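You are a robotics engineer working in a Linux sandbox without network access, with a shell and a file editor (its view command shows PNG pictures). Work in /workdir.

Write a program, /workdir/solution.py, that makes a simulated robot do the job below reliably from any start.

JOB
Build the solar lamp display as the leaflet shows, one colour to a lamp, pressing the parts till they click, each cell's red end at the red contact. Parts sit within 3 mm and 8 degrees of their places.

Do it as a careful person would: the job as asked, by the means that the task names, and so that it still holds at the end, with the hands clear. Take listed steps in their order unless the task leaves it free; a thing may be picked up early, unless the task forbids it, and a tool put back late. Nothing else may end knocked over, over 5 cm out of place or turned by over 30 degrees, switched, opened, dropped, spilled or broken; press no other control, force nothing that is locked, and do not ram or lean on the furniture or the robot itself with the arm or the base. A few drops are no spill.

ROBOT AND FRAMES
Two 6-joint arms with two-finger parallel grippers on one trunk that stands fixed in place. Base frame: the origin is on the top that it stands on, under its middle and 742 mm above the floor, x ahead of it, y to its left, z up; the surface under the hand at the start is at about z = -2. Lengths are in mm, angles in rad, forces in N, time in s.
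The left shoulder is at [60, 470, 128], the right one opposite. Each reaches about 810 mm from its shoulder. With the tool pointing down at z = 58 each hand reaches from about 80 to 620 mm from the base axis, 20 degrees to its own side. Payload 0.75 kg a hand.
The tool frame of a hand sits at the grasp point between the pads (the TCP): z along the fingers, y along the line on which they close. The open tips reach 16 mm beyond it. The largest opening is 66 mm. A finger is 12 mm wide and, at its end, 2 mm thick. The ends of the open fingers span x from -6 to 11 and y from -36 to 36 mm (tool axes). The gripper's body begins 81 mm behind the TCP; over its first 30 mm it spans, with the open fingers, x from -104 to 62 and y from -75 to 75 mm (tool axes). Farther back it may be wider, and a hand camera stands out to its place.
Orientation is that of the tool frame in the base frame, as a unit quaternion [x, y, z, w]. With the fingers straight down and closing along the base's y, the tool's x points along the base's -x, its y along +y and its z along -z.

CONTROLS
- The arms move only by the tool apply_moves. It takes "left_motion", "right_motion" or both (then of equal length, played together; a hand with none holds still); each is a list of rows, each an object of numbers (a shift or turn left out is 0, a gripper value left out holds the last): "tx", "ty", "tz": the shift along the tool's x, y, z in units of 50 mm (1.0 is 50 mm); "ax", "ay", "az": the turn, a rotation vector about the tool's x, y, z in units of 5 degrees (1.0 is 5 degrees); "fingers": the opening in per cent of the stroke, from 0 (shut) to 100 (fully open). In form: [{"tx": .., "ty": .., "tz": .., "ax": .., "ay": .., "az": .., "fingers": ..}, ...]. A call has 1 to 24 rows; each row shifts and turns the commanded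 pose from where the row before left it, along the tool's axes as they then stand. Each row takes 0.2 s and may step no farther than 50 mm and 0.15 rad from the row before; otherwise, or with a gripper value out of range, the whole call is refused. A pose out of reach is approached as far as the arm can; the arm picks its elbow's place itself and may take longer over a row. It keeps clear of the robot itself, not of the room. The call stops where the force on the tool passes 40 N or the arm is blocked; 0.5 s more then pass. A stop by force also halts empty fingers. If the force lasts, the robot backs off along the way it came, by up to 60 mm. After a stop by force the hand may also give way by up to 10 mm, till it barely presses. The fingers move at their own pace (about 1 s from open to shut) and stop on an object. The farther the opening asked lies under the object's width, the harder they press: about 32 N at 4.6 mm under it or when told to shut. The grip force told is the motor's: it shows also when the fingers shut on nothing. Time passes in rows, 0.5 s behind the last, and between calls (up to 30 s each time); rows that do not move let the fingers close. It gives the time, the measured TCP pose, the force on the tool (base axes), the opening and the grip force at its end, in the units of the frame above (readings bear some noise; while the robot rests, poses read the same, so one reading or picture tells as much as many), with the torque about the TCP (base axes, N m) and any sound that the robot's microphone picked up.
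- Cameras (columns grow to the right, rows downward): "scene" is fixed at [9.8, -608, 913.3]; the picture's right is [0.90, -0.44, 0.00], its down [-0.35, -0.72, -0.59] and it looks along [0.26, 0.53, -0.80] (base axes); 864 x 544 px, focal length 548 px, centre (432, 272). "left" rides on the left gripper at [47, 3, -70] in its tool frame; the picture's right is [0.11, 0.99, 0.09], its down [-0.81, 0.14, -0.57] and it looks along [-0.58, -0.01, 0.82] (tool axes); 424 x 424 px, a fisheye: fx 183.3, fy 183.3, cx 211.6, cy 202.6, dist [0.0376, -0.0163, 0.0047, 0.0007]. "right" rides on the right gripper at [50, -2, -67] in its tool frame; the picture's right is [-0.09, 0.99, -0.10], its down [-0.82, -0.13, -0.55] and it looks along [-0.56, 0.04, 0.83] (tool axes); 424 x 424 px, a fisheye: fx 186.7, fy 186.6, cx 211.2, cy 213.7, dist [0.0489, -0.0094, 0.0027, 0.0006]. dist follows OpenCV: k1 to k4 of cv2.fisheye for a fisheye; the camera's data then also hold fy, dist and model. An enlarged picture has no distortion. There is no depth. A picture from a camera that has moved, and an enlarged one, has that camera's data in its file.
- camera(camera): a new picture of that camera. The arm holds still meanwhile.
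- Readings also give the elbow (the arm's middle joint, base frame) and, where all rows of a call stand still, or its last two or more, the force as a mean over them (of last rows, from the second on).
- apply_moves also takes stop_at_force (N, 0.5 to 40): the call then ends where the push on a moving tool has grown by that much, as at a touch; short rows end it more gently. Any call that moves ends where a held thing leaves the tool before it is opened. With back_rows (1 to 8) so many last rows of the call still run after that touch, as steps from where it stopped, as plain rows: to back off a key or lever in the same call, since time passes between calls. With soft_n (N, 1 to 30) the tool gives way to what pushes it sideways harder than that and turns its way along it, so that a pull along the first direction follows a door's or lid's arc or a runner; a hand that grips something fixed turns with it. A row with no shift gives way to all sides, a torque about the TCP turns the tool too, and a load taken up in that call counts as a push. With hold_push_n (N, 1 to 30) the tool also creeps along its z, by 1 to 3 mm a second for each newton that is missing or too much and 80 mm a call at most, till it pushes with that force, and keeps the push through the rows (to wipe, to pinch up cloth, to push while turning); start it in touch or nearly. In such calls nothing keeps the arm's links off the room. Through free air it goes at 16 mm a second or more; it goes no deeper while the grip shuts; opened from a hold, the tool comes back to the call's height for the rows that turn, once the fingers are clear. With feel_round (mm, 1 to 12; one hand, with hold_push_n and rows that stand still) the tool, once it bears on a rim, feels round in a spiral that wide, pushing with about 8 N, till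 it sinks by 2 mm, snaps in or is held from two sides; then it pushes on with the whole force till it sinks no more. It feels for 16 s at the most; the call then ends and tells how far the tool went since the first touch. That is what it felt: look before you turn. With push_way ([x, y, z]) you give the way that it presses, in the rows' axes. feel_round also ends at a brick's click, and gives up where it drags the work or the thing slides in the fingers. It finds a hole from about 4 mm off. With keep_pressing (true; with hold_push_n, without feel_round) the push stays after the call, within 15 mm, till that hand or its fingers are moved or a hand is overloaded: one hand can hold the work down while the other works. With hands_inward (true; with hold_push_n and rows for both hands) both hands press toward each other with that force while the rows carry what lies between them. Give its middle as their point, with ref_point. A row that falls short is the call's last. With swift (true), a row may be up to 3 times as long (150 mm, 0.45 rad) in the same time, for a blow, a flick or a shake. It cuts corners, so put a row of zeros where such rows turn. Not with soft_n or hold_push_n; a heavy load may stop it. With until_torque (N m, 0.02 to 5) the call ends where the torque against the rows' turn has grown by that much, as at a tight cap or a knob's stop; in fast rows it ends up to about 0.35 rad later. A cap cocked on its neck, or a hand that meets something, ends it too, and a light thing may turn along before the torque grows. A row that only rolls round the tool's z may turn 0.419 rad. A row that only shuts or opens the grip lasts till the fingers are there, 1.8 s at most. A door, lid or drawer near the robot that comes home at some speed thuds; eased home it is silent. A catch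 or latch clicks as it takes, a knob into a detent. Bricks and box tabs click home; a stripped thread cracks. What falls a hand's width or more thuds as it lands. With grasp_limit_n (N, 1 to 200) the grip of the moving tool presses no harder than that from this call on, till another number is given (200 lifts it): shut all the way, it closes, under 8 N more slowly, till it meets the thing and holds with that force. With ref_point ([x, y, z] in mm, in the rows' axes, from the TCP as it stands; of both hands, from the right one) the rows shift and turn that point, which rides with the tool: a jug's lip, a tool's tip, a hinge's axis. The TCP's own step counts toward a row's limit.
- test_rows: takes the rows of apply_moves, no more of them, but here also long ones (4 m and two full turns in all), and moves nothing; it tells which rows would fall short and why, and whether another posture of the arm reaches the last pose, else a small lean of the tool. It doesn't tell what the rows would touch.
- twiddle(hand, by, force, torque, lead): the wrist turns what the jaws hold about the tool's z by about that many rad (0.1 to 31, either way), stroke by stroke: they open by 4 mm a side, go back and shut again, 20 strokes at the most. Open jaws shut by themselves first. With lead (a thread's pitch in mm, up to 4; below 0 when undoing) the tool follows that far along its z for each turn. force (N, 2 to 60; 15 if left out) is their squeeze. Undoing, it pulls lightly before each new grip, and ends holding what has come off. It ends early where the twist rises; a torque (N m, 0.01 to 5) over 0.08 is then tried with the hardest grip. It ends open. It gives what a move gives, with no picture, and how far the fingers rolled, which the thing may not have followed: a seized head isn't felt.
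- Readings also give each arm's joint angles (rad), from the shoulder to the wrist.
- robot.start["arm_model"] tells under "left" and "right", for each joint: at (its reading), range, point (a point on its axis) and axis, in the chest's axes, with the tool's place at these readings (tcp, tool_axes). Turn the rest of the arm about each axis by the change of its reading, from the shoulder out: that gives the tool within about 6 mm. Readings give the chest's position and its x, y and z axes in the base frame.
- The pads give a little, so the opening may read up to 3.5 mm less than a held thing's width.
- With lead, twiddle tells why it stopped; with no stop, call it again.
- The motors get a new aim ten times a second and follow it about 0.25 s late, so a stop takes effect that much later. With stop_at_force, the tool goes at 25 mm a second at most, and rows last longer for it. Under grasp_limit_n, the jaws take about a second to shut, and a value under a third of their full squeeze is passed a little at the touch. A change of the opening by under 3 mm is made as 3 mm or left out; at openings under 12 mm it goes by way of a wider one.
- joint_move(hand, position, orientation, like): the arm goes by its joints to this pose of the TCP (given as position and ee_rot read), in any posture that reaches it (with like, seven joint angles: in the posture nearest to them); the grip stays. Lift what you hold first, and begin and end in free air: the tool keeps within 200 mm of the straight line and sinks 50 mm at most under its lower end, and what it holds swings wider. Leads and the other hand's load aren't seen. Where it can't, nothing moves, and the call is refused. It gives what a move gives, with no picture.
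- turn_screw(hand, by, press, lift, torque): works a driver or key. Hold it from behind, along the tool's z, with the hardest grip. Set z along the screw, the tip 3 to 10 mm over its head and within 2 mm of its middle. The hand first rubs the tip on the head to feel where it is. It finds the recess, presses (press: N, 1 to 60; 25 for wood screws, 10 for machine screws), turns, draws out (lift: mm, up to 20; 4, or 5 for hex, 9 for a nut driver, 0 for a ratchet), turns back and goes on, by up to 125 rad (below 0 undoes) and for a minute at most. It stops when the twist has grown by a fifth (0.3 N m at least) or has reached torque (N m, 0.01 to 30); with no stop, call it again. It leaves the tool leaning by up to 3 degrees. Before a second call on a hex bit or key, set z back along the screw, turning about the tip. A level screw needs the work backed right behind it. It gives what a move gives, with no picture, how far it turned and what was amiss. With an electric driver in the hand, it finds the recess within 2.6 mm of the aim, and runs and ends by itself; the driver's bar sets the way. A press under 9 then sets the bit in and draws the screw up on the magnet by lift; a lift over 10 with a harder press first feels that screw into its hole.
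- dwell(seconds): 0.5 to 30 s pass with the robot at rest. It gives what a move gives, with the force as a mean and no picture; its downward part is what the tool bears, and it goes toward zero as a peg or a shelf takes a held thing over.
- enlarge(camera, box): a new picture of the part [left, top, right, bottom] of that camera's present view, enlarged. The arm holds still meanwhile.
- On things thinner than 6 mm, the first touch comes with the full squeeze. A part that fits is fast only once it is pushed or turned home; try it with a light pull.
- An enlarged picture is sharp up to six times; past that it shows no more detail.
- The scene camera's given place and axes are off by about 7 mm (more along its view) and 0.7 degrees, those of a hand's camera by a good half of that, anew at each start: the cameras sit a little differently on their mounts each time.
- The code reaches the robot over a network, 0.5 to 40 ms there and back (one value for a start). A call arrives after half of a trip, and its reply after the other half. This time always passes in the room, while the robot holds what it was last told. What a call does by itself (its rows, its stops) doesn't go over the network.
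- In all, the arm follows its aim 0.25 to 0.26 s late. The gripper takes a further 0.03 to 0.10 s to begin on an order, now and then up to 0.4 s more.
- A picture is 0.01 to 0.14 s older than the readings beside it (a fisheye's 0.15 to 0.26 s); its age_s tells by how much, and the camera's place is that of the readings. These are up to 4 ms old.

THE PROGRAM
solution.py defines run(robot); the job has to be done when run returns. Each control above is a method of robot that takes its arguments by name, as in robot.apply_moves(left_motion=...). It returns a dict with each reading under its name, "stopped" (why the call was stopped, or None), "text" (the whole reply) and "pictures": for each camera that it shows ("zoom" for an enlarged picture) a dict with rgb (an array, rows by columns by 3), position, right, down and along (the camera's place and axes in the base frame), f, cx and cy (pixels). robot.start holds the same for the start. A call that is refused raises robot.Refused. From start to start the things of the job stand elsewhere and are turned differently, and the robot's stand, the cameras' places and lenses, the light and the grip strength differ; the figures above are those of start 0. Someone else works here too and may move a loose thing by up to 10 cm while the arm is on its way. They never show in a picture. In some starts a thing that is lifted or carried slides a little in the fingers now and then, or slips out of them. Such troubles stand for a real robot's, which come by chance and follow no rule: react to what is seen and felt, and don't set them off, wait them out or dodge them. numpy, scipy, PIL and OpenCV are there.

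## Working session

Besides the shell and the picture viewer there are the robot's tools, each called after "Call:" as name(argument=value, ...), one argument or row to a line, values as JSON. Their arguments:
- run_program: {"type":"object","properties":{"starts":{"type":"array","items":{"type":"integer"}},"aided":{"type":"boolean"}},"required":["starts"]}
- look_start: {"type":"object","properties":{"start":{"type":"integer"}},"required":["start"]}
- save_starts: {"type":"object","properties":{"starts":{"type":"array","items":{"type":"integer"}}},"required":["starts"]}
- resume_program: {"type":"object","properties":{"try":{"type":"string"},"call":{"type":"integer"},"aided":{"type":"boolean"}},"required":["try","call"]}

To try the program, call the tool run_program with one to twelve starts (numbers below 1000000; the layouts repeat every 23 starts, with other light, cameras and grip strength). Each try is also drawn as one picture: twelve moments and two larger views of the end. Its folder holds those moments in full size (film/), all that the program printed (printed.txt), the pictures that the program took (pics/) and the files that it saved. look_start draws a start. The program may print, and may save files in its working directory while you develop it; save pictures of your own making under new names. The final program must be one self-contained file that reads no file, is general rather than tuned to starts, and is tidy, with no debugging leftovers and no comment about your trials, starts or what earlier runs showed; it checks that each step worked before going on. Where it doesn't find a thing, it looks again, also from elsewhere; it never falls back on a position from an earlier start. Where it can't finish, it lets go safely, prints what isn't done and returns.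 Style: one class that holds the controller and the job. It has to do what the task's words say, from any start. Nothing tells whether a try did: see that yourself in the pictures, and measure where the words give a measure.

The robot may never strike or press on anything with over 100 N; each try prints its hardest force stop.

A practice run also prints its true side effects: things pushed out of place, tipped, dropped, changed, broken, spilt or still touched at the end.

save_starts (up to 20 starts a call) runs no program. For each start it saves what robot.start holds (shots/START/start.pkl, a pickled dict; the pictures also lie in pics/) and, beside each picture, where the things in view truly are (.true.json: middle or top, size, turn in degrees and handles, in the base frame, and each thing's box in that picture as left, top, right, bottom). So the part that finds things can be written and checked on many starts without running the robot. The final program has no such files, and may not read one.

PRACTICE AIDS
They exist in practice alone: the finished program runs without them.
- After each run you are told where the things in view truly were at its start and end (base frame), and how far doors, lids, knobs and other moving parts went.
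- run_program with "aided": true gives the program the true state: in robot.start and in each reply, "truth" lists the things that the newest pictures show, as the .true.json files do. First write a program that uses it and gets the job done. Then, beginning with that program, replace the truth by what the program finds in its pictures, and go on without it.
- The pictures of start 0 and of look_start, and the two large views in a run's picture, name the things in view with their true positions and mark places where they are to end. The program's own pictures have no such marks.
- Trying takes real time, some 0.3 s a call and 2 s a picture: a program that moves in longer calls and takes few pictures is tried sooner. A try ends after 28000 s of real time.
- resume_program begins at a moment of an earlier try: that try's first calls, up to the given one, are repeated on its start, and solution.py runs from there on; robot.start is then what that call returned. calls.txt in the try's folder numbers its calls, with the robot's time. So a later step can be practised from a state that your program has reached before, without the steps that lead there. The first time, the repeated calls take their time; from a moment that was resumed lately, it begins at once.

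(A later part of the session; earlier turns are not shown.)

```bash
cd /workdir && grep -n "def fitted" solution.py && sed -n 1,520p solution.py
```

```text
1616:        def fitted(pose, any_spin):
1707:        def fitted(wide, swing=0):
"""Builds the solar lamp display with two arms.

Every thing on the table has a small solid model. Its pose is found by laying the model's
edges on the edges of a picture. Lengths are in mm, angles in rad, poses are 4 x 4 matrices.
"""
import contextlib
import itertools
from types import SimpleNamespace as Record

import cv2
import numpy as np
from scipy import ndimage
from scipy.optimize import least_squares
from scipy.spatial import ConvexHull
from scipy.spatial.transform import Rotation

DEG = np.pi / 180
X, Y, Z = np.eye(3)


# ---------------------------------------------------------------- poses

def turn(vector):
    pose = np.eye(4)
    pose[:3, :3] = cv2.Rodrigues(np.asarray(vector, float))[0]
    return pose


def shift(vector):
    pose = np.eye(4)
    pose[:3, 3] = vector
    return pose


def inverse(pose):
    result = np.eye(4)
    result[:3, :3] = pose[:3, :3].T
    result[:3, 3] = -pose[:3, :3].T @ pose[:3, 3]
    return result


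def carry(pose, points):
    return np.asarray(points, float) @ pose[:3, :3].T + pose[:3, 3]


def turn_of(pose):
    return Rotation.from_matrix(pose[:3, :3]).as_rotvec()


def turn_about(point, vector):
    return shift(point) @ turn(vector) @ shift(-np.asarray(point))


def length(vectors):
    return np.linalg.norm(vectors, axis=-1)


def unit(vectors):
    return vectors / (length(vectors)[..., None] + 1e-12)


def heading(vector):
    return np.arctan2(vector[1], vector[0])


def level(pose, height):
    """The pose set upright at this height."""
    return shift([pose[0, 3], pose[1, 3], height]) @ turn(heading(pose[:, 0]) * Z)


def cheapest(*choices):
    return min(choices, key=lambda each: each.cost)


def wrap(angle, period=2 * np.pi):
    return (angle + period / 2) % period - period / 2


# ---------------------------------------------------------------- solid models
# A shape is a list of convex solids and a list of edge samples. Each sample has a point, a
# tangent, the normals of the two faces that meet there, and a weight for the case that both
# faces are seen.

def shape_of(points, tangents, faces_a, faces_b, crease, corners=None, colour=None):
    vectors = np.stack(np.broadcast_arrays(points, tangents, faces_a, faces_b)[1:], 1)
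    solids = []
    if corners is not None:
        planes = np.unique(ConvexHull(corners).equations.round(4), axis=0)
        solids.append(Record(corners=corners, planes=planes, colour=colour))
    return Record(points=points, vectors=vectors, crease=np.full(len(points), crease, float),
                  solids=solids)


def union(*shapes):
    return Record(points=np.concatenate([s.points for s in shapes]),
                  vectors=np.concatenate([s.vectors for s in shapes]),
                  crease=np.concatenate([s.crease for s in shapes]),
                  solids=[solid for s in shapes for solid in s.solids])


def moved_solids(shape, pose, scale=1.0):
    solids = []
    for solid in shape.solids:
        normals = solid.planes[:, :3] @ pose[:3, :3].T
        offsets = solid.planes[:, 3] * scale - normals @ pose[:3, 3]
        solids.append(Record(corners=carry(pose, solid.corners * scale),
                             planes=np.c_[normals, offsets], colour=solid.colour))
    return solids


def moved(shape, pose, scale=1.0):
    return Record(points=carry(pose, shape.points * scale), vectors=shape.vectors @ pose[:3, :3].T,
                  crease=shape.crease, solids=moved_solids(shape, pose, scale))


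def corners_of(shape):
    return np.concatenate([solid.corners for solid in shape.solids])


def top_of(shape, pose):
    return carry(pose, corners_of(shape))[:, 2].max()


def middle_of(shape):
    return (shape.points.min(0) + shape.points.max(0)) / 2


def spokes(count, phase=0.0):
    angles = (np.arange(count) + phase) * 2 * np.pi / count
    return np.c_[np.cos(angles), np.sin(angles), np.zeros(count)]


def line(start, end, face_a=Z, face_b=None, crease=1.0):
    """A straight edge between two faces, or a line drawn on one."""
    start, end = np.asarray(start, float), np.asarray(end, float)
    count = int(np.clip(length(end - start), 1, 150))
    points = start + np.outer((np.arange(count) + 0.5) / count, end - start)
    return shape_of(points, unit(end - start), face_a, face_a if face_b is None else face_b, crease)


def ring(radius, centre, face=Z):
    """A circle drawn on a level face."""
    out = spokes(int(6 * radius))
    return shape_of(centre + radius * out, np.cross(Z, out), face, face, 1.0)


def rectangle(xs, ys, z):
    """A rectangle drawn on a level face."""
    loop = [(xs[0], ys[0], z), (xs[1], ys[0], z), (xs[1], ys[1], z), (xs[0], ys[1], z)]
    return union(*(line(loop[i - 1], loop[i]) for i in range(4)))


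def solid_only(corners, colour):
    return shape_of(np.zeros((0, 3)), X, X, X, 0, np.asarray(corners, float), colour)


def faceted(corners, colour):
    """The convex solid with these corners."""
    hull = ConvexHull(corners)
    pieces = [solid_only(corners, colour)]
    for (face, across), neighbour in np.ndenumerate(hull.neighbors):
        first, second = hull.equations[[face, neighbour], :3]
        if face < neighbour and first @ second < 0.999:
            pieces.append(line(*hull.points[np.delete(hull.simplices[face], across)], first, second, 0.5))
    return union(*pieces)


def block(xs, ys, zs, colour):
    """A box with these spans."""
    return faceted(list(itertools.product(xs, ys, zs)), colour)


def turned(profile, colour, crease=0.4):
    """A convex solid of revolution about z, from (radius, height) pairs going up."""
    profile = np.array(profile, float)
    steps = unit(np.diff(profile, axis=0))
    faces = np.vstack([(0, -1), np.c_[steps[:, 1], -steps[:, 0]], (0, 1)])

    def swept(pair, out):
        return pair[0] * out + pair[1] * Z

    pieces = [solid_only(np.concatenate([swept(p, spokes(20)) for p in profile]), colour)]
    for pair, below, above in zip(profile, faces, faces[1:]):
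        out = spokes(max(int(6 * pair[0]), 6))
        pieces.append(shape_of(swept(pair, out), np.cross(Z, out), swept(below, out),
                               swept(above, out), crease * (below @ above < 0.8)))
    out, before, after = spokes(72), spokes(72, -0.5), spokes(72, 0.5)
    for low, high, step, face in zip(profile, profile[1:], steps, faces[1:]):
        count = max(int(length(high - low)), 1)
        for share in (np.arange(count) + 0.5) / count:
            pieces.append(shape_of(swept(low + share * (high - low), out), swept(step, out),
                                   swept(face, before), swept(face, after), 0))
    return union(*pieces)


def behind(solid, points, eye, margin):
    """Which points the solid, grown by the margin, hides from the eye."""
    centre = solid.corners.mean(0)
    sight = unit(points - eye)
    near = length(np.cross(sight, centre - eye)) < length(solid.corners - centre).max() + 2 * margin
    hidden = np.zeros(len(points), bool)
    if near.any():
        outside = points[near] @ solid.planes[:, :3].T + solid.planes[:, 3] - margin
        closing = (points[near] - eye) @ solid.planes[:, :3].T
        crossing = outside / np.where(np.abs(closing) < 1e-9, 1e-9, closing)
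        enter = np.where(closing > -1e-9, crossing, 0).max(1).clip(0)
        leave = np.where(closing > -1e-9, 1, crossing).min(1)
        hidden[near] = enter < leave
    return hidden


def visible_edges(shape, eye, screens=()):
    """Points, tangents and weights of the edges that the eye sees."""
    facing = np.einsum('nij,nj->ni', shape.vectors[:, 1:], eye - shape.points) > 0
    weights = np.where(facing[:, 0] != facing[:, 1], shape.crease.clip(1), facing[:, 0] * shape.crease)
    keep = weights > 0
    points, tangents, weights = shape.points[keep], shape.vectors[keep, 0], weights[keep]
    for solids, margin in ((shape.solids, -0.15), (screens, 1.0)):
        for solid in solids:
            weights[behind(solid, points, eye, margin)] *= 0.4 * (solid.colour == 'glass')
    keep = weights > 0.1
    return points[keep], tangents[keep], weights[keep]


# ---------------------------------------------------------------- the things of the job
# Sizes are nominal; their common scale is measured on the stand. A part's z axis points up in
# the built lamp, but a cell's points to its red end.

COLOURS = ('orange', 'white', 'black')
STEPS = ('spike', 'tube', 'lens', 'head', 'cell', 'lid')
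DISCS = ('head', 'lid')
STAND_TOP = 58
HOLES = (-125, -35, 55)
SLOT = 135
RACK_TOP = 8
STRIPE_PITCH = 4.25
SPINS = {'head': range(0, 180, 20), 'lid': range(0, 90, 18), 'sign': range(0, 180, 20)}
HUES = (('orange',), ('black', 'dark'), ('white', 'glass'), ('green', 'red'), ('yellow',))
TUBE_LENGTHS = {'orange': 64, 'white': 82, 'black': 100}
GLASSES = {'orange': [(14, 20), (25, 52), (25, 58)],
           'white': [(14, 20), (23, 25.6), (28, 40), (26.5, 50), (25, 58)],
           'black': [(22, 20), (25, 23.7), (25, 58)]}


def part_shape(kind, colour):
    if kind == 'spike':
        return union(turned([(1.5, 0), (7.45, 20), (7.45, 50)], colour), turned([(11, 50), (11, 56)], colour),
                     turned([(8, 56), (8, 77), (5.9, 80)], colour))
    if kind == 'tube':
        top = TUBE_LENGTHS[colour]
        return union(turned([(11, 0), (11, top - 14)], colour), ring(9.5, 0 * Z, -Z),
                     turned([(8.95, top - 14), (8.95, top - 2.2), (7.3, top)], colour))
    if kind == 'lens':
        return union(turned([(14.1, 0), (14.1, 20)], 'dark' if colour == 'black' else colour),
                     turned(GLASSES[colour], 'glass', 1), ring(22, 58 * Z))
    if kind == 'head':
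        return union(turned([(20, 0), (21.6, 2), (21.6, 7)], colour), turned([(28, 7), (28, 13.1)], colour),
                     turned([(24.6, 13.1), (24.6, 16), (22.8, 17)], colour),
                     block((15, 18.8), (-5, 5), (17, 29), 'red'), block((-18.8, -15), (-5, 5), (17, 29), None),
                     *(block((-3.8, 3.8), ys, (17, 21.3), colour) for ys in ((7.4, 10.1), (-10.1, -7.4))))
    if kind == 'cell':
        return union(turned([(6.2, 0), (7, 0.8), (7, 19.1)], 'green', 1),
                     turned([(7, 19.1), (7, 26.2), (6.2, 27)], 'red'), turned([(3, 27), (3, 28)], None))
    if kind == 'lid':
        return union(turned([(28.5, 0), (28.5, 21), (26.5, 23)], colour), rectangle((-17, 17), (-17, 17), 23.3),
                     ring(26, 0 * Z, -Z), solid_only(list(itertools.product((-17, 17), (-17, 17), (23, 23.3))), None))
    post = [(side * x, y, z) for x, z in ((6, 0), (8, 4), (8, 50)) for side in (-1, 1) for y in (-2, 2)]
    return union(faceted(post, 'yellow'), block((-30.1, 30.1), (-2, 2), (50, 90.2), 'yellow'),
                 *(line((-29, 2 * side, 78.8), (29, 2 * side, 78.8), side * Y) for side in (-1, 1)))


def hold_at(height, width, reach, lean, cost=0.0, leans=range(-145, 146, 10), across=0 * Z, aside=0, final=True,
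            run_up=0, margins=(16, 8)):
    """A way to hold a part.

    The pads close at this height, on its axis or aside of it, and their tips go past that point by the reach.
    Leans are the angles in degrees between tool and axis; lean is the best. Only a final hold can seat the part.
    The hand comes from above, or with a run-up along its fingers, opened by one of the margins beyond the width.
    """
    return Record(point=np.array([aside, 0, height]), width=width, reach=reach, lean=lean, cost=cost, leans=leans,
                  across=turn(across), final=final, run_up=run_up, margins=margins)


# Holds that leave the middle of the sign's board to the other hand.
OFFERS = [hold_at(72, 4, 5, 55, 0, range(15, 76, 10), aside=21),
          hold_at(72, 4, 5, -65, 1, range(-75, -24, 10), aside=-21),
          *(hold_at(height, 16, 1.7, 90, 4, (-90, 90), 90 * DEG * Z) for height in (40, 20))]


def scant_holds(kind, colour):
    """Holds that just do to lift a slim part away from something that it lies close to."""
    tube = TUBE_LENGTHS.get(colour, 0)
    girths = {'spike': [(26, 15), (42, 15), (62, 16), (75, 16)], 'cell': [(4, 14), (14, 14), (23, 14)],
              'tube': [(height, 22) for height in range(5, tube - 16, 14)] + [(tube - 5, 18)]}.get(kind, [])
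    holds = [hold_at(height, width, 2, 90 if kind == 'cell' else -75, 4, across=spin * DEG * Z, final=False,
                     margins=(5.5,)) for height, width in girths for spin in (0, 7.5)]
    if kind == 'cell':
        for side, skew, aside in itertools.product((90, -90), (0, -20, 20), (0, -3.5, 3.5)):
            across = turn_of(turn(side * DEG * X) @ turn(skew * DEG * Z))
            holds.append(hold_at(14, 29.6 if skew else 28, 2.5, 0, 4 + abs(skew) / 10 + abs(aside) / 2, (0, 7.5),
                                 across, aside, final=False, margins=(6.5,)))
    return holds


def fitting_of(kind, colour):
    """How a part is handled.

    level: its height over the stand's foot when it is home; depth: how far it goes in; crown: how far above its
    level fingertips can press on it; folds: how many of its turned positions are alike; tilts: how many degrees it
    may be from upright when loose, and how likely that is; rests: the tilts at which it may be put down.
    """
    tube = TUBE_LENGTHS.get(colour, 0)
    head = STAND_TOP + tube + 43
    if kind == 'spike':
        return dict(level=STAND_TOP - 50, depth=50, crown=80, folds=24, tilts={83: 1, 95: 1, 0: 0.7}, rests=(83,),
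                    holds=[hold_at(68, 16, 6, -55), hold_at(38, 15, 4, -75, 3, final=False)])
    if kind == 'tube':
        return dict(level=STAND_TOP + 6, depth=24, crown=tube, folds=24, tilts={90: 1, 0: 1, 180: 0.7}, rests=(90,),
                    holds=[hold_at(36, 22, 6, -50), hold_at(tube - 22, 22, 6, -50, 0.7), hold_at(18, 22, 5, -50, 1.5)])
    if kind == 'lens':
        height, width, lying = {'orange': (53, 50, 78), 'white': (41, 56, 71), 'black': (48, 50, 90)}[colour]
        return dict(level=STAND_TOP + tube - 8, depth=14, crown=49, folds=24, tilts={0: 1, 180: 0.7, lying: 0.9},
                    rests=(0, lying), holds=[hold_at(height, width, 6, -25)])
    if kind == 'head':
        return dict(level=head, depth=7, crown=17, folds=1, tilts={0: 1, 180: 0.8, 146: 0.8, 214: 0.8},
                    rests=(0,), holds=[hold_at(10, 56, 3.5, -25)])
    if kind == 'cell':
        leans = [*range(-140, -39, 10), *range(40, 141, 10)]
        return dict(level=head + 24, depth=13, crown=7, folds=24, tilts={90: 1, 0: 0.7, 180: 0.7}, rests=(90,),
                    holds=[*(hold_at(14 + off, 14, 3, 90, abs(off) / 3, leans) for off in (0, -6, 6)),
                           *(hold_at(14, 28, 3.5, 0, 3, (0,), side * DEG * X, final=False) for side in (90, -90))])
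    if kind == 'lid':
        return dict(level=head + 13, depth=15, crown=23, folds=2, tilts={0: 1, 180: 0.75, 90: 0.7}, rests=(0,),
                    holds=[hold_at(12, 57, 6, -25)])
    return dict(level=STAND_TOP - 30, depth=30, crown=90, folds=2, tilts={0: 1, 90: 0.9}, rests=(90,),
                holds=[hold_at(72, 4, 6, -35, 0, range(-85, 86, 10)),
                       *(hold_at(80, 4, 5, -35, 1, range(-85, 86, 10), aside=off) for off in (-20, 20)),
                       hold_at(76, 60, 6, -35, 2, range(-75, 76, 10), 90 * DEG * Z),
                       hold_at(71, 60, 1.7, -90, 5, (-90, 90), 90 * DEG * Z),
                       hold_at(40, 16, 1.7, 90, 0, (-90, 90), 90 * DEG * Z, final=False),
                       hold_at(40.5, 16, 4, -70, 5, range(-83, -47, 5), 90 * DEG * Z, run_up=16)])


def resting(part, tilt, angle, place):
    """The pose of a part that lies at this tilt and heading, with its middle over the place."""
    pose = turn(angle * Z) @ turn(tilt * DEG * Y) @ turn(90 * DEG * Z * (part.kind in ('head', 'sign')))
    below = np.r_[carry(pose, middle_of(part.shape))[:2], carry(pose, corners_of(part.shape))[:, 2].min()]
    return shift(place - below) @ pose


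def overturned(part, pose):
    """Whether a head or a lid is off its underside, so that it is in doubt how it is turned about its axis."""
    return part.kind in DISCS and pose[2, 2] < 0.8


def stand_shape():
    return union(block((-180, 180), (-55, 55), (0, 56.4), 'wood'),
                 block((-178.3, 178.3), (-53.8, 53.8), (56.4, STAND_TOP), 'green'),
                 *(ring(8, x * X + STAND_TOP * Z) for x in HOLES),
                 rectangle((SLOT - 8.6, SLOT + 8.6), (-2.7, 2.7), STAND_TOP))


def rack_shape():
    rows = (-39, 21, 81)
    return union(block((-89.5, 89.5), (-112, 112), (0, RACK_TOP), 'wood'),
                 block((-29.2, 10.5), (-68.8, 110.7), (RACK_TOP, 61.6), 'wood'),
                 block((-4.4, 55.2), (-110.8, -84.7), (RACK_TOP, 35.4), 'wood'),
                 *(ring(8.4, np.array([-9.3, y, 61.6])) for y in rows),
                 *(block((x - 1.5, x + 1.5), (y - 5, y + 5), (RACK_TOP, 13), 'wood')
                   for x in (-76.8, -58.5) for y in rows),
                 *(moved(turned([(6.8, RACK_TOP), (6.8, 22.6)], 'wood'), shift([59.3, y, 0])) for y in rows))


SHEET = turn(-90 * DEG * Z) @ turn(57.5 * DEG * X)
PLAN_MIDDLE, PLAN_SCALE = np.array([103, 45, 0]), 0.5217


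def leaflet_shape():
    """The leaning sheet with the frames of its panels and of its plan of the display."""
    plan = moved(rectangle((-180, 180), (-55, 55), 0), shift(PLAN_MIDDLE), PLAN_SCALE)
    sheet = union(block((-215.7, 215.7), (0, 307.7), (-1, 0), 'white'), plan,
                  rectangle((-206.5, 206.5), (6.3, 275.5), 0),
                  *(line((-206, y, 0), (206, y, 0)) for y in (95.5, 185.6)),
                  *(line((x, 95 if x else 6, 0), (x, 275, 0)) for x in (-103.6, 0, 103.6)))
    return union(moved(sheet, SHEET), solid_only(list(itertools.product((5, 200), (-216, 216), (-1, 0))), 'white'))


# ---------------------------------------------------------------- the arm and its hand

SHOULDER = np.array([60, 470, 128.0])
UPPER_ARM, FOREARM, HAND = np.array([59.55, 0, 300]), 300, 199.75
JOINTS = ((0 * Z, Z), (0 * Z, Y), (UPPER_ARM, Y), (FOREARM * Z, Z), (0 * Z, Y), (HAND * Z, Z))
LOWEST, HIGHEST = np.array([[-2.6, -1.5, 0.4, -2.95, 0.3, -2.97], [2.6, 1.15, 3.0, 2.95, 2.12, 2.97]])
STIFFNESS = np.array([250, 275, 220, 45, 90, 20]) * 1e3
FRICTION = np.array([6, 4.6, 4.4, 2.8, 2.5, 5.5]) * 1e-3
WIDEST = 66
LIFT = 50
DETOUR = 5
SPIN_STEPS = np.array([turn(step * 15 * DEG * Z) for step in range(24)])
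TIP = np.array([3.7, 0, 16.2])
# Cross sections of a finger: height along the tool, span in x, span in y beyond half the gap.
FINGER = ((16.2, (-1.4, 8.8), (0, 0.9)), (-32.6, (-19.1, 18.4), (4.9, 22.9)),
          (-45.6, (-23.8, 29), (6.25, 28)), (-60, (-29, 36), (4, 28)))


def robot_solids(margin):
    """The fixed parts of the robot that stand on the table, with a margin round their feet."""
    base = union(block((-210, 105 + margin), (-107 - margin, 107 + margin), (-8, 2), None),
                 turned([(70, 0), (70, 90), (45, 200)], None))
    return union(turned([(60 + margin, 0), (60 + margin, 45), (40, 110)], None),
                 moved(turned([(25, 0), (25, 400)], None), turn(-16 * DEG * Y)),
                 *(moved(base, shift(SHOULDER * (1, side, 0))) for side in (1, -1))).solids


def link_frames(shoulder, postures):
    """The poses of the six links; the last is the tool's."""
    frame, frames = shift(shoulder), []
    for (offset, axis), angles in zip(JOINTS, np.moveaxis(postures, -1, 0)):
        cross = np.zeros((4, 4))
        cross[:3, :3] = np.cross(np.eye(3), axis)
        frame = frame @ (shift(offset) + np.multiply.outer(np.sin(angles), cross)
                         + np.multiply.outer(1 - np.cos(angles), cross @ cross))
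        frames.append(frame)
    return frames


def postures_for(shoulder, poses):
    """The joint angles that put the tool at the poses; a pose out of reach gives a straight arm."""
    x, y, z = np.moveaxis(poses[..., :3, 3] - HAND * poses[..., :3, 2] - shoulder, -1, 0)
    span, upper, crank = np.sqrt(x * x + y * y + z * z), length(UPPER_ARM), heading(UPPER_ARM[[2, 0]])

    def corner(a, b, opposite):
        return np.arccos(np.clip((a * a + b * b - opposite * opposite) / (2 * a * b), -1, 1))

    postures = np.zeros(span.shape + (6,))
    postures[..., 0] = np.arctan2(y, x)
    postures[..., 1] = np.arccos(z / span) - corner(upper, span, FOREARM) - crank
    postures[..., 2] = np.pi - corner(upper, FOREARM, span) + crank
    wrist = link_frames(shoulder, postures)[2][..., :3, :3].swapaxes(-1, -2) @ poses[..., :3, :3]
    postures[..., 3] = np.arctan2(wrist[..., 1, 2], wrist[..., 0, 2])
    postures[..., 4] = np.arccos(wrist[..., 2, 2].clip(-1, 1))
    postures[..., 5] = np.arctan2(wrist[..., 2, 1], -wrist[..., 2, 0])
    return postures


def strain(postures):
    """A cost that grows near the joints' limits and is infinite beyond them."""
    slack = np.minimum(postures - LOWEST, HIGHEST - postures) / (0.3, 0.3, 0.6, 0.5, 0.4, 0.2)
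    return np.where(slack.min(-1) < 0, np.inf, (np.maximum(1 - slack, 0) ** 2).sum(-1))


def bending(frames, place, force):
    """How far a force at this place turns the soft joints."""
    torques = [(np.cross(place - frame[..., :3, 3], force) * (frame[..., :3, :3] @ axis)).sum(-1)
               for frame, (_, axis) in zip(frames, JOINTS)]
    return np.stack(torques, -1) / STIFFNESS


def lead(postures, ways):
    """How far the command has to lie ahead of joints that turn these ways, for weight and friction."""
    frames = link_frames(0 * Z, postures)
    elbow, wrist, hand = frames[2][..., :3, 3], frames[3][..., :3, 3], (frames[5] @ (-10, 0, -95, 1))[..., :3]
    sag = (bending(frames, elbow, -10 * Z) * (np.arange(6) < 2) + bending(frames, wrist, -3.3 * Z)
           + bending(frames, hand, -4.7 * Z))
    return (FRICTION + 0.4 * np.abs(sag)) * ways - sag


def way_out(tools):
    """The steepest ways that lie square to the tools' closing lines, each rising by 1 mm."""
    ways = Z - tools[..., 2:3, 1] * tools[..., :3, 1]
    return ways / np.maximum(ways[..., 2:], 0.5)


def finger_sections(gap, heights):
    """The four corners of both fingers at each height, in the tool frame."""
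    known = np.array([[(x, y + gap / 2, z) for x in xs for y in ys] for z, xs, ys in FINGER[::-1]])
    corners = np.apply_along_axis(lambda values: np.interp(heights, known[:, 0, 2], values), 0, known)
    return np.array([corners, corners * (1, -1, 1)])


def finger_outline(gap):
    """The edges of the fingers that their own camera sees against the background."""
    return union(*(line(start, end, X) for tip, middle, base in finger_sections(gap, [s[0] for s in FINGER[:3]])
                   for start, end in ((tip[0], tip[2]), (tip[3], middle[3]), (tip[0], base[0]))))


def hand_balls(gap):
    """Balls that cover the hand: centre in the tool frame, radius and the clearance wished for."""
    sections = finger_sections(gap, [16, 9, 0, -12, -28, -45, -60])
    corners = np.vstack([sections.reshape(-1, 3), sections[:, 3:, 1::2].mean(2).reshape(-1, 3)])
    fingers = np.c_[corners, np.zeros(len(corners)), np.interp(corners[:, 2], (-45, 16), (18, 4))]
    rail = [(0, y, -93, 27, 18) for y in (-56, -28, 0, 28, 56)]
    camera = [(53, 0, -79, 16, 16), (40, 0, -105, 20, 16)]
    bracket = [(x, 0, -123, 27, 18) for x in (-40, -66, -92)]
    wrist = [(0, 0, z, 36, 20) for z in (-125, -160, -200)]
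    return np.vstack([fingers, rail, camera, bracket, wrist])


def hull_of(corners, pose=np.eye(4), rounded=False):
    """An obstacle: the box, or the cylinder along z, that holds the corners of a thing at this pose."""
    low, high = np.min(corners, 0), np.max(corners, 0)
    return Record(frame=inverse(pose @ shift((low + high) / 2)), half=(high - low) / 2, rounded=rounded)


def arm_hulls(shoulder, posture, gap):
    """A forearm and its hand as obstacles. Fingers that are close together count as one."""
    frames, sections = link_frames(shoulder, posture), finger_sections(gap, [16.2, 6, -8, -30, -60])
    fingers, balls = sections if gap > 30 else [np.hstack(sections)], hand_balls(gap)
    return [hull_of([(-35, -35, 0), (35, 35, FOREARM)], frames[2], True),
            *(hull_of(np.vstack(pair), frames[5]) for finger in fingers for pair in zip(finger, finger[1:])),
            *(hull_of([ball[:3] - ball[3], ball[:3] + ball[3]], frames[5], True) for ball in balls if ball[3])]


def barred_hulls():
    """The room round the robot's fixed parts that its controller keeps the commanded hand out of."""
    pillars = [(55, 60, np.eye(4)), (22, 900, shift(35 * X) @ turn(-19 * DEG * Y))]
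    for foot in SHOULDER * ((1, 1, 0), (1, -1, 0)):
        pillars += [(radius, height, shift(foot + (x, y, 0))) for x, y, radius, height
                    in ((38, 25, 74, 86), (38, -25, 74, 86), (-14, 0, 111, 86), (0, 0, 52, 165))]
    return [hull_of([(-radius, -radius, -50), (radius, radius, height)], pose, True)
```

```bash
cd /workdir && sed -n 520,1020p solution.py
```

```text
    return [hull_of([(-radius, -radius, -50), (radius, radius, height)], pose, True)
            for radius, height, pose in pillars]


def distance_to(hull, points):
    local = np.abs(carry(hull.frame, points))
    if hull.rounded:
        local[..., 0], local[..., 1] = np.hypot(local[..., 0], local[..., 1]), 0
    beyond = local - hull.half
    return length(np.maximum(beyond, 0)) + np.minimum(beyond.max(-1), 0)


def room_for(shoulder, postures, balls, hulls):
    """For each posture the least clearance of arm and hand, as a share of that wished for."""
    frames = link_frames(shoulder, postures)
    elbow, wrist = frames[2][:, None, :3, 3], frames[3][:, None, :3, 3]
    hand = balls[:, :3] @ frames[5][:, :3, :3].swapaxes(1, 2) + frames[5][:, None, :3, 3]
    centres = np.hstack([hand, elbow + np.linspace(0.2, 0.85, 4)[:, None] * (wrist - elbow)])
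    radii, wishes = np.vstack([balls[:, 3:], [(35, 30)] * 4]).T
    room = np.full(centres.shape[:2], 5.0)
    outer = np.flatnonzero(radii < 30)
    for start, end in ((shoulder, elbow), (elbow, elbow + 0.75 * (wrist - elbow))):
        offsets, link = centres[:, outer] - start, end - start
        share = (offsets * link).sum(-1) / length(link) ** 2
        apart = length(share.clip(0, 1)[..., None] * link - offsets) - 28 - radii[outer]
        room[:, outer] = np.minimum(room[:, outer], apart / 10)
    middles = centres.mean(0)
    reach = length(centres - middles).max(0) + radii + 3 * wishes
    for hull in hulls:
        near = distance_to(hull, middles) < reach
        room[:, near] = np.minimum(room[:, near], (distance_to(hull, centres[:, near]) - radii[near]) / wishes[near])
    return room.min(1)


def paced(shoulder, corners, stride, keep=False):
    """Postures on from the first corner, with the hand moving a stride at most between them."""
    fine = np.linspace(corners[:-1], corners[1:], 9)
    poses = link_frames(shoulder, fine)[5]
    change = np.diff(poses, axis=0)
    turning = np.maximum(length(length(change[..., :3, :3])) / np.sqrt(2), np.abs(fine[1] - fine[0]).max(-1))
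    efforts = 8 * np.maximum(length(change[..., :3, 3]), 320 * turning).max(0) / stride + 1e-6
    marks = np.r_[0, np.cumsum(np.ceil(efforts) if keep else efforts)]
    stops = np.linspace(0, marks[-1], int(np.ceil(marks[-1])) + 1)[1:]
    return np.array([np.interp(stops, marks, joint) for joint in corners.T]).T


def raised(posture, rise, span):
    """The posture with the wrist higher up, and drawn in to within a span of the shoulder."""
    if not rise:
        return posture
    wrist = link_frames(0 * Z, posture)[3][:3, 3]
    height = min(wrist[2] + rise, span - 100)
    out = np.clip(length(wrist[:2]), 230, np.sqrt(span ** 2 - height ** 2))
    shoulder, elbow = postures_for(0 * Z, shift([out, 0, height + HAND]))[1:3]
    pitch = posture[4] + (posture[1] + posture[2] - shoulder - elbow) * np.cos(posture[3])
    return np.array([posture[0], shoulder, elbow, posture[3], np.clip(pitch, 0.5, 1.6), posture[5]])


# ---------------------------------------------------------------- pictures

DIRECTIONS = 12


def view_of(picture):
    axes = np.array([picture['right'], picture['down'], picture['along']], float).T
    pose = shift(picture['position'])
    pose[:3, :3] = Rotation.from_matrix(axes).as_matrix()
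    fisheye = picture.get('model') == 'fisheye'
    rgb = np.asarray(picture['rgb'])
    return Record(rgb=rgb, pose=pose, focal=np.array([picture['f'], picture.get('fy', picture['f'])]),
                  centre=np.array([picture['cx'], picture['cy']]) - 0.5,
                  bend=np.r_[picture['dist'][::-1], 1] if fisheye else None,
                  usable=np.ones(rgb.shape[:2], bool), edges=None, colours=None)


def project(view, points):
    local = (np.asarray(points, float) - view.pose[:3, 3]) @ view.pose[:3, :3]
    if view.bend is None:
        return local[..., :2] / np.maximum(local[..., 2:], 1) * view.focal + view.centre
    radius = np.hypot(local[..., 0], local[..., 1]) + 1e-9
    angle = np.minimum(np.arctan2(radius, local[..., 2]), 1.6)
    stretch = angle * np.polyval(view.bend, angle ** 2) / radius
    return local[..., :2] * stretch[..., None] * view.focal + view.centre


def sight_lines(view, pixels):
    flat = (np.asarray(pixels, float) - view.centre) / view.focal
    depth = np.ones(flat.shape[:-1])
    if view.bend is not None:
        angle = radius = length(flat) + 1e-9
        for _ in range(8):
            angle = radius / np.polyval(view.bend, angle ** 2)
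        depth = radius / np.tan(angle)
    return unit(np.concatenate([flat, depth[..., None]], -1)) @ view.pose[:3, :3].T


def on_level(view, pixels, height):
    """The points at the given height that the pixels show."""
    sight, eye = sight_lines(view, pixels), view.pose[:3, 3]
    return eye + sight * ((height - eye[2]) / np.minimum(sight[..., 2:], -1e-3))


def box_for(camera, points):
    """The box of a fisheye's picture whose enlargement just shows the points."""
    local = carry(inverse(camera.pose), points)
    flat = (local[:, :2] / np.maximum(local[:, 2:], 1)).clip(-1.6, 1.6)
    middle, half = (flat.min(0) + flat.max(0)) / 2, np.ptp(flat, axis=0).max() / 2
    wanted = np.arctan(np.clip(middle + max(half, 0.12) * np.array([[-1], [1]]), -1.7, 1.7))
    box = camera.centre + 0.85 * wanted * camera.focal
    for _ in range(10):
        sight = sight_lines(camera, list(itertools.product(*np.linspace(*box, 7).T))) @ camera.pose[:3, :3]
        angles = np.arctan2(sight[:, :2], sight[:, 2:])
        box += 0.5 * (wanted - [angles.min(0), angles.max(0)]) * camera.focal
    return (box + 0.5).clip(0, camera.usable.shape[::-1]).ravel().tolist()


def lookup(image, pixels):
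    """The image's values at the pixels, zero outside it."""
    columns, rows = np.moveaxis(np.rint(pixels).astype(int), -1, 0)
    inside = (columns >= 0) & (columns < image.shape[1]) & (rows >= 0) & (rows < image.shape[0])
    return image[rows * inside, columns * inside] * inside


def paint(image, pixels, value):
    """Fills the convex hull of the pixels."""
    hull = cv2.convexHull(np.rint(np.clip(pixels, -4000, 4000) * 8).astype(np.int32))
    cv2.fillConvexPoly(image, hull, value, shift=3)


def grown(mask, reach):
    size = 2 * int(reach) + 1
    return cv2.dilate(mask.astype(np.uint8), cv2.getStructuringElement(cv2.MORPH_ELLIPSE, (size, size))) > 0


def edges_of(view):
    """The picture's edge points, and for each pixel and direction the nearest of them."""
    if view.edges is not None:
        return view.edges
    image = cv2.GaussianBlur(view.rgb.astype(np.float32), (0, 0), 1.0 if view.bend is None else 0.7)
    dx, dy = (cv2.Scharr(image, -1, *order, scale=1 / 32) for order in ((1, 0), (0, 1)))
    xx, yy, xy = (dx * dx).mean(2), (dy * dy).mean(2), (dx * dy).mean(2)
    strength = np.sqrt((xx + yy + np.hypot(xx - yy, 2 * xy)) / 2)
    floor = max(2.5 * np.median(strength[view.usable]), 0.9) if view.usable.any() else np.inf
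    rows, columns = np.nonzero((strength > floor) & view.usable)
    sine, cosine = (cv2.GaussianBlur(part, (0, 0), 1.0)[rows, columns] for part in (2 * xy, xx - yy))
    angle = np.arctan2(sine, cosine) / 2
    normal = np.c_[np.cos(angle), np.sin(angle)]
    here = strength[rows, columns]
    ahead, back = (ndimage.map_coordinates(strength, [rows + s * normal[:, 1], columns + s * normal[:, 0]],
                                           order=1, mode='nearest') for s in (1, -1))
    ridge = (here > ahead) & (here >= back)
    chains = np.zeros(strength.shape, np.uint8)
    chains[rows[ridge], columns[ridge]] = 1
    chain = cv2.connectedComponents(chains)[1][rows, columns]
    ridge &= np.bincount(chain, minlength=1)[chain] >= 6
    offset = (ahead - back) / (2 * np.maximum(2 * here - ahead - back, 1e-6))
    places = np.c_[columns, rows] + offset[:, None] * normal
    nearest = np.empty((DIRECTIONS,) + strength.shape, np.int32)
    for way in range(DIRECTIONS):
        chosen = np.flatnonzero(ridge & (np.abs(wrap(angle - way * np.pi / DIRECTIONS, np.pi)) < 21 * DEG))
        blank = np.ones(strength.shape, np.uint8)
        blank[rows[chosen], columns[chosen]] = 0
        labels = cv2.distanceTransformWithLabels(blank, cv2.DIST_L2, 5, labelType=cv2.DIST_LABEL_PIXEL)[1]
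        nearest[way] = np.r_[-1, chosen][labels.clip(0, len(chosen))]
    clearness = here / (here + floor)
    view.edges = Record(places=np.vstack([places, (-1e4, -1e4)]), clearness=np.r_[clearness, 0],
                        nearest=nearest)
    return view.edges


def leeway(turns, shifts, axes=np.eye(4)):
    """How far a pose may be off: typical turns about and shifts along the given axes."""
    return np.kron(np.eye(2), axes[:3, :3]) * np.r_[np.broadcast_to(turns, 3), np.broadcast_to(shifts, 3)]


def edge_samples(shape, pose, view, screens, most):
    """The shape's visible edges at this pose, evenly spread over the picture."""
    placed = moved(shape, pose)
    points, tangents, weights = visible_edges(placed, view.pose[:3, 3], screens)
    pixels = project(view, points)
    order = np.flatnonzero(lookup(view.usable, pixels))
    order = order[np.argsort(-weights[order], kind='stable')]
    order = order[np.sort(np.unique(pixels[order] // 2 @ (1, 1e4), return_index=True)[1])]
    order = order[np.linspace(0, len(order) - 1, min(most, len(order))).astype(int)]
    return points[order], tangents[order], weights[order]


def match_edges(view, samples, pivot, twists):
    """For each twist of the samples about the pivot: where they lie and the nearest edges."""
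    points, tangents, weights = samples
    turns = Rotation.from_rotvec(twists[:, :3]).as_matrix().transpose(0, 2, 1)
    arms = (points - pivot) @ turns
    places = arms + (pivot + twists[:, 3:])[:, None]
    pixels = project(view, places)
    along = unit(project(view, places + 0.1 * tangents @ turns) - pixels)
    normals = along[..., ::-1] * (1, -1)
    ways = np.rint(np.arctan2(normals[..., 1], normals[..., 0]) * DIRECTIONS / np.pi).astype(int) % DIRECTIONS
    edges = edges_of(view)
    cells = np.rint(pixels).astype(int).clip(0, np.array(view.usable.shape[::-1]) - 1)
    found = edges.nearest[ways, cells[..., 1], cells[..., 0]]
    gaps = edges.places[found] - pixels
    across = (gaps * normals).sum(-1)
    aside = np.maximum(np.abs((gaps * along).sum(-1)) - 1, 0)
    return Record(arms=arms, places=places, pixels=pixels, normals=normals, across=across,
                  distance=np.hypot(across, aside), weights=weights * edges.clearness[found])


def fit(shape, views, pose, spread, screens=(), guesses=600):
    """Lays the shape's edges on those of the views, near the pose and within its leeway.

    Gives the pose, the share of the edges that was found (score), the number of samples in
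    view, and the information matrix of a twist about the pivot.
    """
    pivot = carry(pose, middle_of(shape))

    def pose_at(step):
        twist = spread @ step
        return shift(twist[3:]) @ turn_about(pivot, twist[:3]) @ pose

    def sampled(step, most):
        back = pose @ inverse(pose_at(step))
        sets = [edge_samples(shape, pose_at(step), view, screens, most) for view in views]
        return [(view, (carry(back, p), t @ back[:3, :3].T, w))
                for view, (p, t, w) in zip(views, sets) if len(p) > 3]

    def scores(sets, steps, reach):
        matches = [match_edges(view, samples, pivot, steps @ spread.T) for view, samples in sets]
        found = sum((m.weights * np.exp(-0.5 * (m.distance / reach) ** 2)).sum(1) for m in matches)
        return found / sum(samples[2].sum() for _, samples in sets)

    def best(sets, steps, reach, count):
        merit = scores(sets, steps, reach) - 0.004 * (steps ** 2).sum(1)
        return steps[np.argsort(-merit)[:count]]

    def improved(sets, steps, reach):
        information, pull = 0, 0
        for view, samples in sets:
            m = match_edges(view, samples, pivot, steps @ spread.T)
            slope = np.stack([((project(view, m.places + 0.1 * axis) - m.pixels) * m.normals).sum(-1) * 10
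                              for axis in np.eye(3)], -1)
            rows = np.concatenate([np.cross(m.arms, slope), slope], -1)
            trust = m.weights / (1 + (m.distance / reach) ** 2) ** 2 / reach ** 2 * min(1, 60 / len(samples[0]))
            weighted = (rows * trust[..., None]).transpose(0, 2, 1)
            information = information + weighted @ rows
            pull = pull + weighted @ m.across[..., None]
        change = np.linalg.solve(spread.T @ information @ spread + np.eye(6), spread.T @ pull - steps[..., None])
        return steps + change[..., 0], information

    failed = Record(pose=pose, score=0.0, count=0, pivot=pivot, information=np.zeros((6, 6)))
    sets = sampled(np.zeros(6), 140)
    if not sets:
        return failed
    steps = np.random.default_rng(0).normal(size=(guesses, 6)) * np.linspace(0, 1.6, guesses)[:, None] ** 0.5
    scatter = max(np.median(length(match_edges(view, samples, pivot, steps[-30:] @ spread.T).pixels.std(0)))
                  for view, samples in sets)
    reach = max(scatter / 5, 2.0)
    steps = best(sets, steps, reach, max(guesses // 25, 4))
    for reach in np.geomspace(1.5 * reach, 1.5, 7):
        steps = improved(sets, steps, reach)[0]
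    steps = best(sets, steps, 1.5, 1)
    for reaches in ((3, 2, 1.5), (1.5, 1, 1)):
        sets = sampled(steps[0], 500)
        if not sets:
            return failed
        for reach in reaches:
            steps, information = improved(sets, steps, reach)
    return Record(pose=pose_at(steps[0]), score=scores(sets, steps, 1.2)[0],
                  count=sum(len(samples[0]) for _, samples in sets),
                  pivot=pivot + (spread @ steps[0])[3:], information=information[0])


# ---------------------------------------------------------------- colours

def shades_of(view):
    """How red, how blue and how light the pixels are, as logarithms. The grey fingers are the yardstick."""
    image = np.log(cv2.GaussianBlur(view.rgb.astype(np.float32), (0, 0), 0.9) + 6) - view.grey
    red, green, blue = np.moveaxis(image, -1, 0)
    return red - green, blue - green, (red + green + blue) / 3


def colours_of(view):
    """For each colour of the job, the pixels that may have it."""
    if view.colours is not None:
        return view.colours
    warm, cool, light = shades_of(view)
    bluish = (cool - warm > 0.11) & (cool > -0.12) & (warm < -0.04) & (light > 0.4)
    tint, level = (np.median(x[bluish]) for x in (cool - warm, light)) if bluish.mean() > 0.1 else (0.25, 1.0)
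    light, tint = light - level, (cool - warm) / tint
    plain = (cool > -0.18) & (warm < 0.15) & (cool - warm > -0.22)
    grey = plain & (tint < 0.5)
    yellow = ndimage.binary_opening((warm > -0.12) & (cool < -0.35 - 2 * np.maximum(warm, 0)))
    lettering = view.focal[0] / 45
    view.colours = {
        'orange': (warm > np.where(cool > -0.2, 0.3, 0.38)) & (cool < -0.02),
        'red': (warm > 0.4) & (cool > -0.4 * warm) | (warm > 0.8),
        'green': (warm < -0.15) & (cool < -0.17),
        'yellow': ~grown(~grown(yellow, lettering), lettering),
        'wood': (warm > 0.06) & (warm < 0.38) & (cool < -0.2),
        'white': grey & (light > -0.35),
        'black': grey & (light < -0.15) | plain & (light < -0.7),
        'dark': plain & (light < -0.7),
        'glass': plain & (light > 0.1) & (tint < 0.75),
        'table': bluish & ~grey}
    return view.colours


def patches(mask, least=1):
    """The pixels of the mask's connected patches, the largest first."""
    labels = cv2.connectedComponents(cv2.morphologyEx(mask.astype(np.uint8), cv2.MORPH_OPEN, np.ones((3, 3))))[1]
    sizes = np.bincount(labels.ravel())
    return [np.argwhere(labels == label)[:, ::-1] for label in np.argsort(-sizes) if label and sizes[label] >= least]


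def lie_of(places):
    """The middle of places on a level, and the heading and length of their long side."""
    middle, sides, angle = cv2.minAreaRect(places[:, :2].astype(np.float32))
    return np.r_[middle, places[0, 2]], (angle + 90 * (sides[1] > sides[0])) * DEG, max(sides)


def table_top(view):
    """The pixels well within the table's outline."""
    outline = np.zeros(view.usable.shape, np.uint8)
    pieces = patches(colours_of(view)['table'] & view.usable, 800)
    if pieces:
        paint(outline, np.vstack(pieces), 1)
    return ~grown(outline == 0, 5)


def covered(view, solids):
    """The pixels that show these solids."""
    image = np.zeros(view.usable.shape, np.uint8)
    for solid in solids:
        points = solid.corners
        if len(points) <= 8:
            points = np.linspace(points[:, None], points[None], 12).reshape(-1, 3)
        ahead = unit(points - view.pose[:3, 3]) @ view.pose[:3, 2] > 0.15
        if ahead.any():
            paint(image, project(view, points[ahead]), 1)
    return image > 0


# ---------------------------------------------------------------- things in pictures

def leaflet_in(view, green, table):
    """Tries the green patches as the leaflet's plan of the display. Gives the best fit, if there is a fair one."""
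    shape, plan, fits = leaflet_shape(), carry(SHEET, PLAN_MIDDLE), []
    for pixels in patches(grown(green, 3), 300)[:3]:
        middle, angle, _ = lie_of(on_level(view, pixels, table + plan[2]))
        pose = shift(middle) @ turn(wrap(angle - 90 * DEG, np.pi) * Z) @ shift(-plan)
        for farther in (-0.05, 0.02, 0.09):
            fits.append(fit(shape, [view], shift(farther * (middle - view.pose[:3, 3])) @ pose,
                            leeway(np.array([0.3, 1, 3]) * DEG, 12), guesses=3000))
    return max((each for each in fits if each.score > 0.3 and each.count > 100),
               key=lambda each: each.score, default=None)


def likeness(view, shape, pose, screens):
    """How well the shape's picture has the colours that it should have. Hidden or clear spots count half."""
    eye, solids = view.pose[:3, 3], moved_solids(shape, pose)

    def hiding(solids, screens):
        inner = np.vstack([(solid.corners + solid.corners.mean(0)) / 2 for solid in solids])
        return [screen for screen in screens if behind(screen, inner, eye, 0).any()]

    free, hits, screens = np.ones(view.usable.shape, bool), {}, hiding(solids, screens)
    for solid in sorted(solids, key=lambda solid: length(solid.corners.mean(0) - eye)):
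        pixels = covered(view, [solid]) & free
        free &= ~pixels
        if solid.colour:
            seen = view.usable & ~covered(view, hiding([solid], screens))
            shown = np.where(seen[pixels], colours_of(view)[solid.colour][pixels], 0.5)
            shown = shown.clip(0.5 * (solid.colour == 'glass'))
            hits[solid.colour] = np.r_[hits.get(solid.colour, np.full(100, 0.5)), shown]
    return np.prod([shown.mean() for shown in hits.values()]) ** (1 / len(hits))


def preferred(found, others, margin):
    """This fit, unless one of the others scores higher by the margin."""
    return max([found, *others], key=lambda each: each.score + margin * (each is found))


def respun(part, view, found, screens=(), span=16):
    """A better fit for a head or a lid, which can turn about its axis with little to show for it."""
    spread = leeway(np.array([0.3, 0.3, 2]) * DEG, 0.3, found.pose)
    fits = [fit(part.shape, [view], found.pose @ turn(angle * DEG * Z), spread, screens, 60)
            for angle in range(-span, span + 1, 4) if part.kind in DISCS]
    return preferred(found, fits, 0.02)


def retilted(part, view, found, tool):
    """A better fit for the sign in a hand, where little but its short edges tells how it lies between the pads."""
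    shown = view.usable | grown(covered(view, moved_solids(part.shape, found.pose)), 12)
    view.usable, view.edges = shown & (grown(colours_of(view)['yellow'], 3) | ~view.usable), None
    edges_of(view)
    view.usable = shown
    shape, height = union(part.shape), part.shape.points[:, 2]
    shape.crease[(height < 0.1) | (height > 10) & (np.abs(shape.vectors[:, 0, 1]) > 0.9)] = 8
    better = fit(shape, [view], found.pose, leeway(np.array([0.5, 3, 0.5]) * DEG, (3, 0.3, 3), tool), (), 4000)
    return better if better.score > 0.31 else found


def right_way_round(kind, view, pose, scale):
    """Turns a head by its red contact, and a lid by the stripes on its panel, which run along its y axis."""
    warm, _, light = shades_of(view)
    if kind == 'head':
        contact = np.array(list(itertools.product([17], (-3, 0, 3), (21, 24, 27)))) * scale
        options = [pose, pose @ turn(np.pi * Z)]
        return max(options, key=lambda each: lookup(warm, project(view, carry(each, contact))).mean())
    if kind == 'lid':
        grid = np.stack(np.broadcast_arrays(*np.ogrid[-15:15:120j, -13:13:40j], 23.3), -1)
        ripple = np.hanning(len(grid)) * np.cos(2 * np.pi * grid[:, 0, 0] / STRIPE_PITCH)
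        options = [pose, pose @ turn(np.pi / 2 * Z)]
        first, second = (ripple @ lookup(light, project(view, carry(each, grid * scale))).mean(1) for each in options)
        return options[int(second > 2 * abs(first) + 0.1)]
    return pose


# ---------------------------------------------------------------- the controller and the job

class LampBuilder:
    def __init__(self, robot):
        self.robot = robot
        self.troubles = (RuntimeError, ValueError, cv2.error, robot.Refused)
        self.reading = robot.start
        self.arms = [self.new_arm('left', 1), self.new_arm('right', -1)]
        self.scale = 1.0
        self.table = -5.0
        self.stand = self.rack = self.leaflet = None
        self.parts = []
        self.order = None
        self.surveyed = self.thorough = self.still = self.snap = False

    def new_arm(self, name, side):
        arm = Record(name=name, side=side, shoulder=SHOULDER * (1, side, 1), offsets=np.zeros(6),
                     greys=[3.9, 3.9], load=None, grip=None, plan=None, station=None, parked=False,
                     failures=[], touches=[])
        arm.aim = self.posture(arm) + lead(self.posture(arm), 0)
        arm.camera = view_of(self.reading['pictures'][name])
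        arm.mount = inverse(self.tool(arm)) @ arm.camera.pose
        return arm

    def other(self, arm):
        return self.arms[arm is self.arms[0]]

    def note(self, trouble):
        """Reports a mishap and keeps the postures in which it happened, so that the next try differs."""
        print('Trying again: %s.' % trouble)
        for arm in self.arms:
            arm.failures += [] if arm.parked else [self.posture(arm)]

    # ------------------------------------------------------------ readings

    def ask(self, control, **arguments):
        reply = getattr(self.robot, control)(**arguments)
        self.still = control != 'apply_moves'
        self.snap |= any(sound in str(reply.get('heard')) for sound in ('snap', 'click'))
        self.reading = {**self.reading, **reply}
        return reply

    def read_posture(self, arm):
        pose = shift(self.reading[arm.name + '_position'])
        pose[:3, :3] = Rotation.from_quat(self.reading[arm.name + '_ee_rot']).as_matrix()
        return postures_for(arm.shoulder, pose)

    def posture(self, arm):
        return self.read_posture(arm) + arm.offsets

    def tool(self, arm):
        return link_frames(arm.shoulder, self.posture(arm))[5]

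    def gap(self, arm):
        return self.reading[arm.name + '_finger_gap']

    # ------------------------------------------------------------ obstacles

    def obstacles(self, arm, ignored=()):
        hulls = [hull_of([(-900, -1500, -100), (1500, 1500, self.table)]),
                 hull_of([(740, -1500, 0), (1500, 1500, 1500)]),
                 hull_of([(-60, -60, 0), (60, 60, 110)], rounded=True),
                 hull_of([(-35, -35, 0), (35, 35, 900)], turn(-16 * DEG * Y), True)]
        for each in self.arms:
            foot = shift(each.shoulder * (1, 1, 0))
            hulls += [hull_of([(-210, -110, -20), (105, 110, 2)], foot), hull_of([(-200, -70, 0), (0, 70, 80)], foot),
                      hull_of([(-72, -72, 0), (72, 72, 85)], foot, True),
                      hull_of([(-55, -55, 0), (55, 55, 160 if each is arm else 500)], foot, True)]
            if each is not arm and each.station is not None:
                hulls += arm_hulls(each.shoulder, each.station, self.gap(each))
        if not self.surveyed:
            hulls.append(hull_of([(-100, -800, 0), (900, 800, 125)]))
        if self.leaflet is None:
            hulls.append(hull_of([(540, -450, 0), (900, 450, 270)]))
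        else:
            hulls.append(hull_of(self.leaflet.size * np.array([(-219, 0, -200), (219, 312, 3)]),
                                 self.leaflet.pose @ SHEET))
        for thing in filter(None, (self.stand, self.rack)):
            hulls += [hull_of(solid.corners, thing.pose) for solid in thing.shape.solids]
        for part in self.parts:
            if part.pose is not None and not any(part is other for other in ignored):
                hulls.append(hull_of(corners_of(part.shape), part.pose, part.kind != 'sign'))
        return hulls
```

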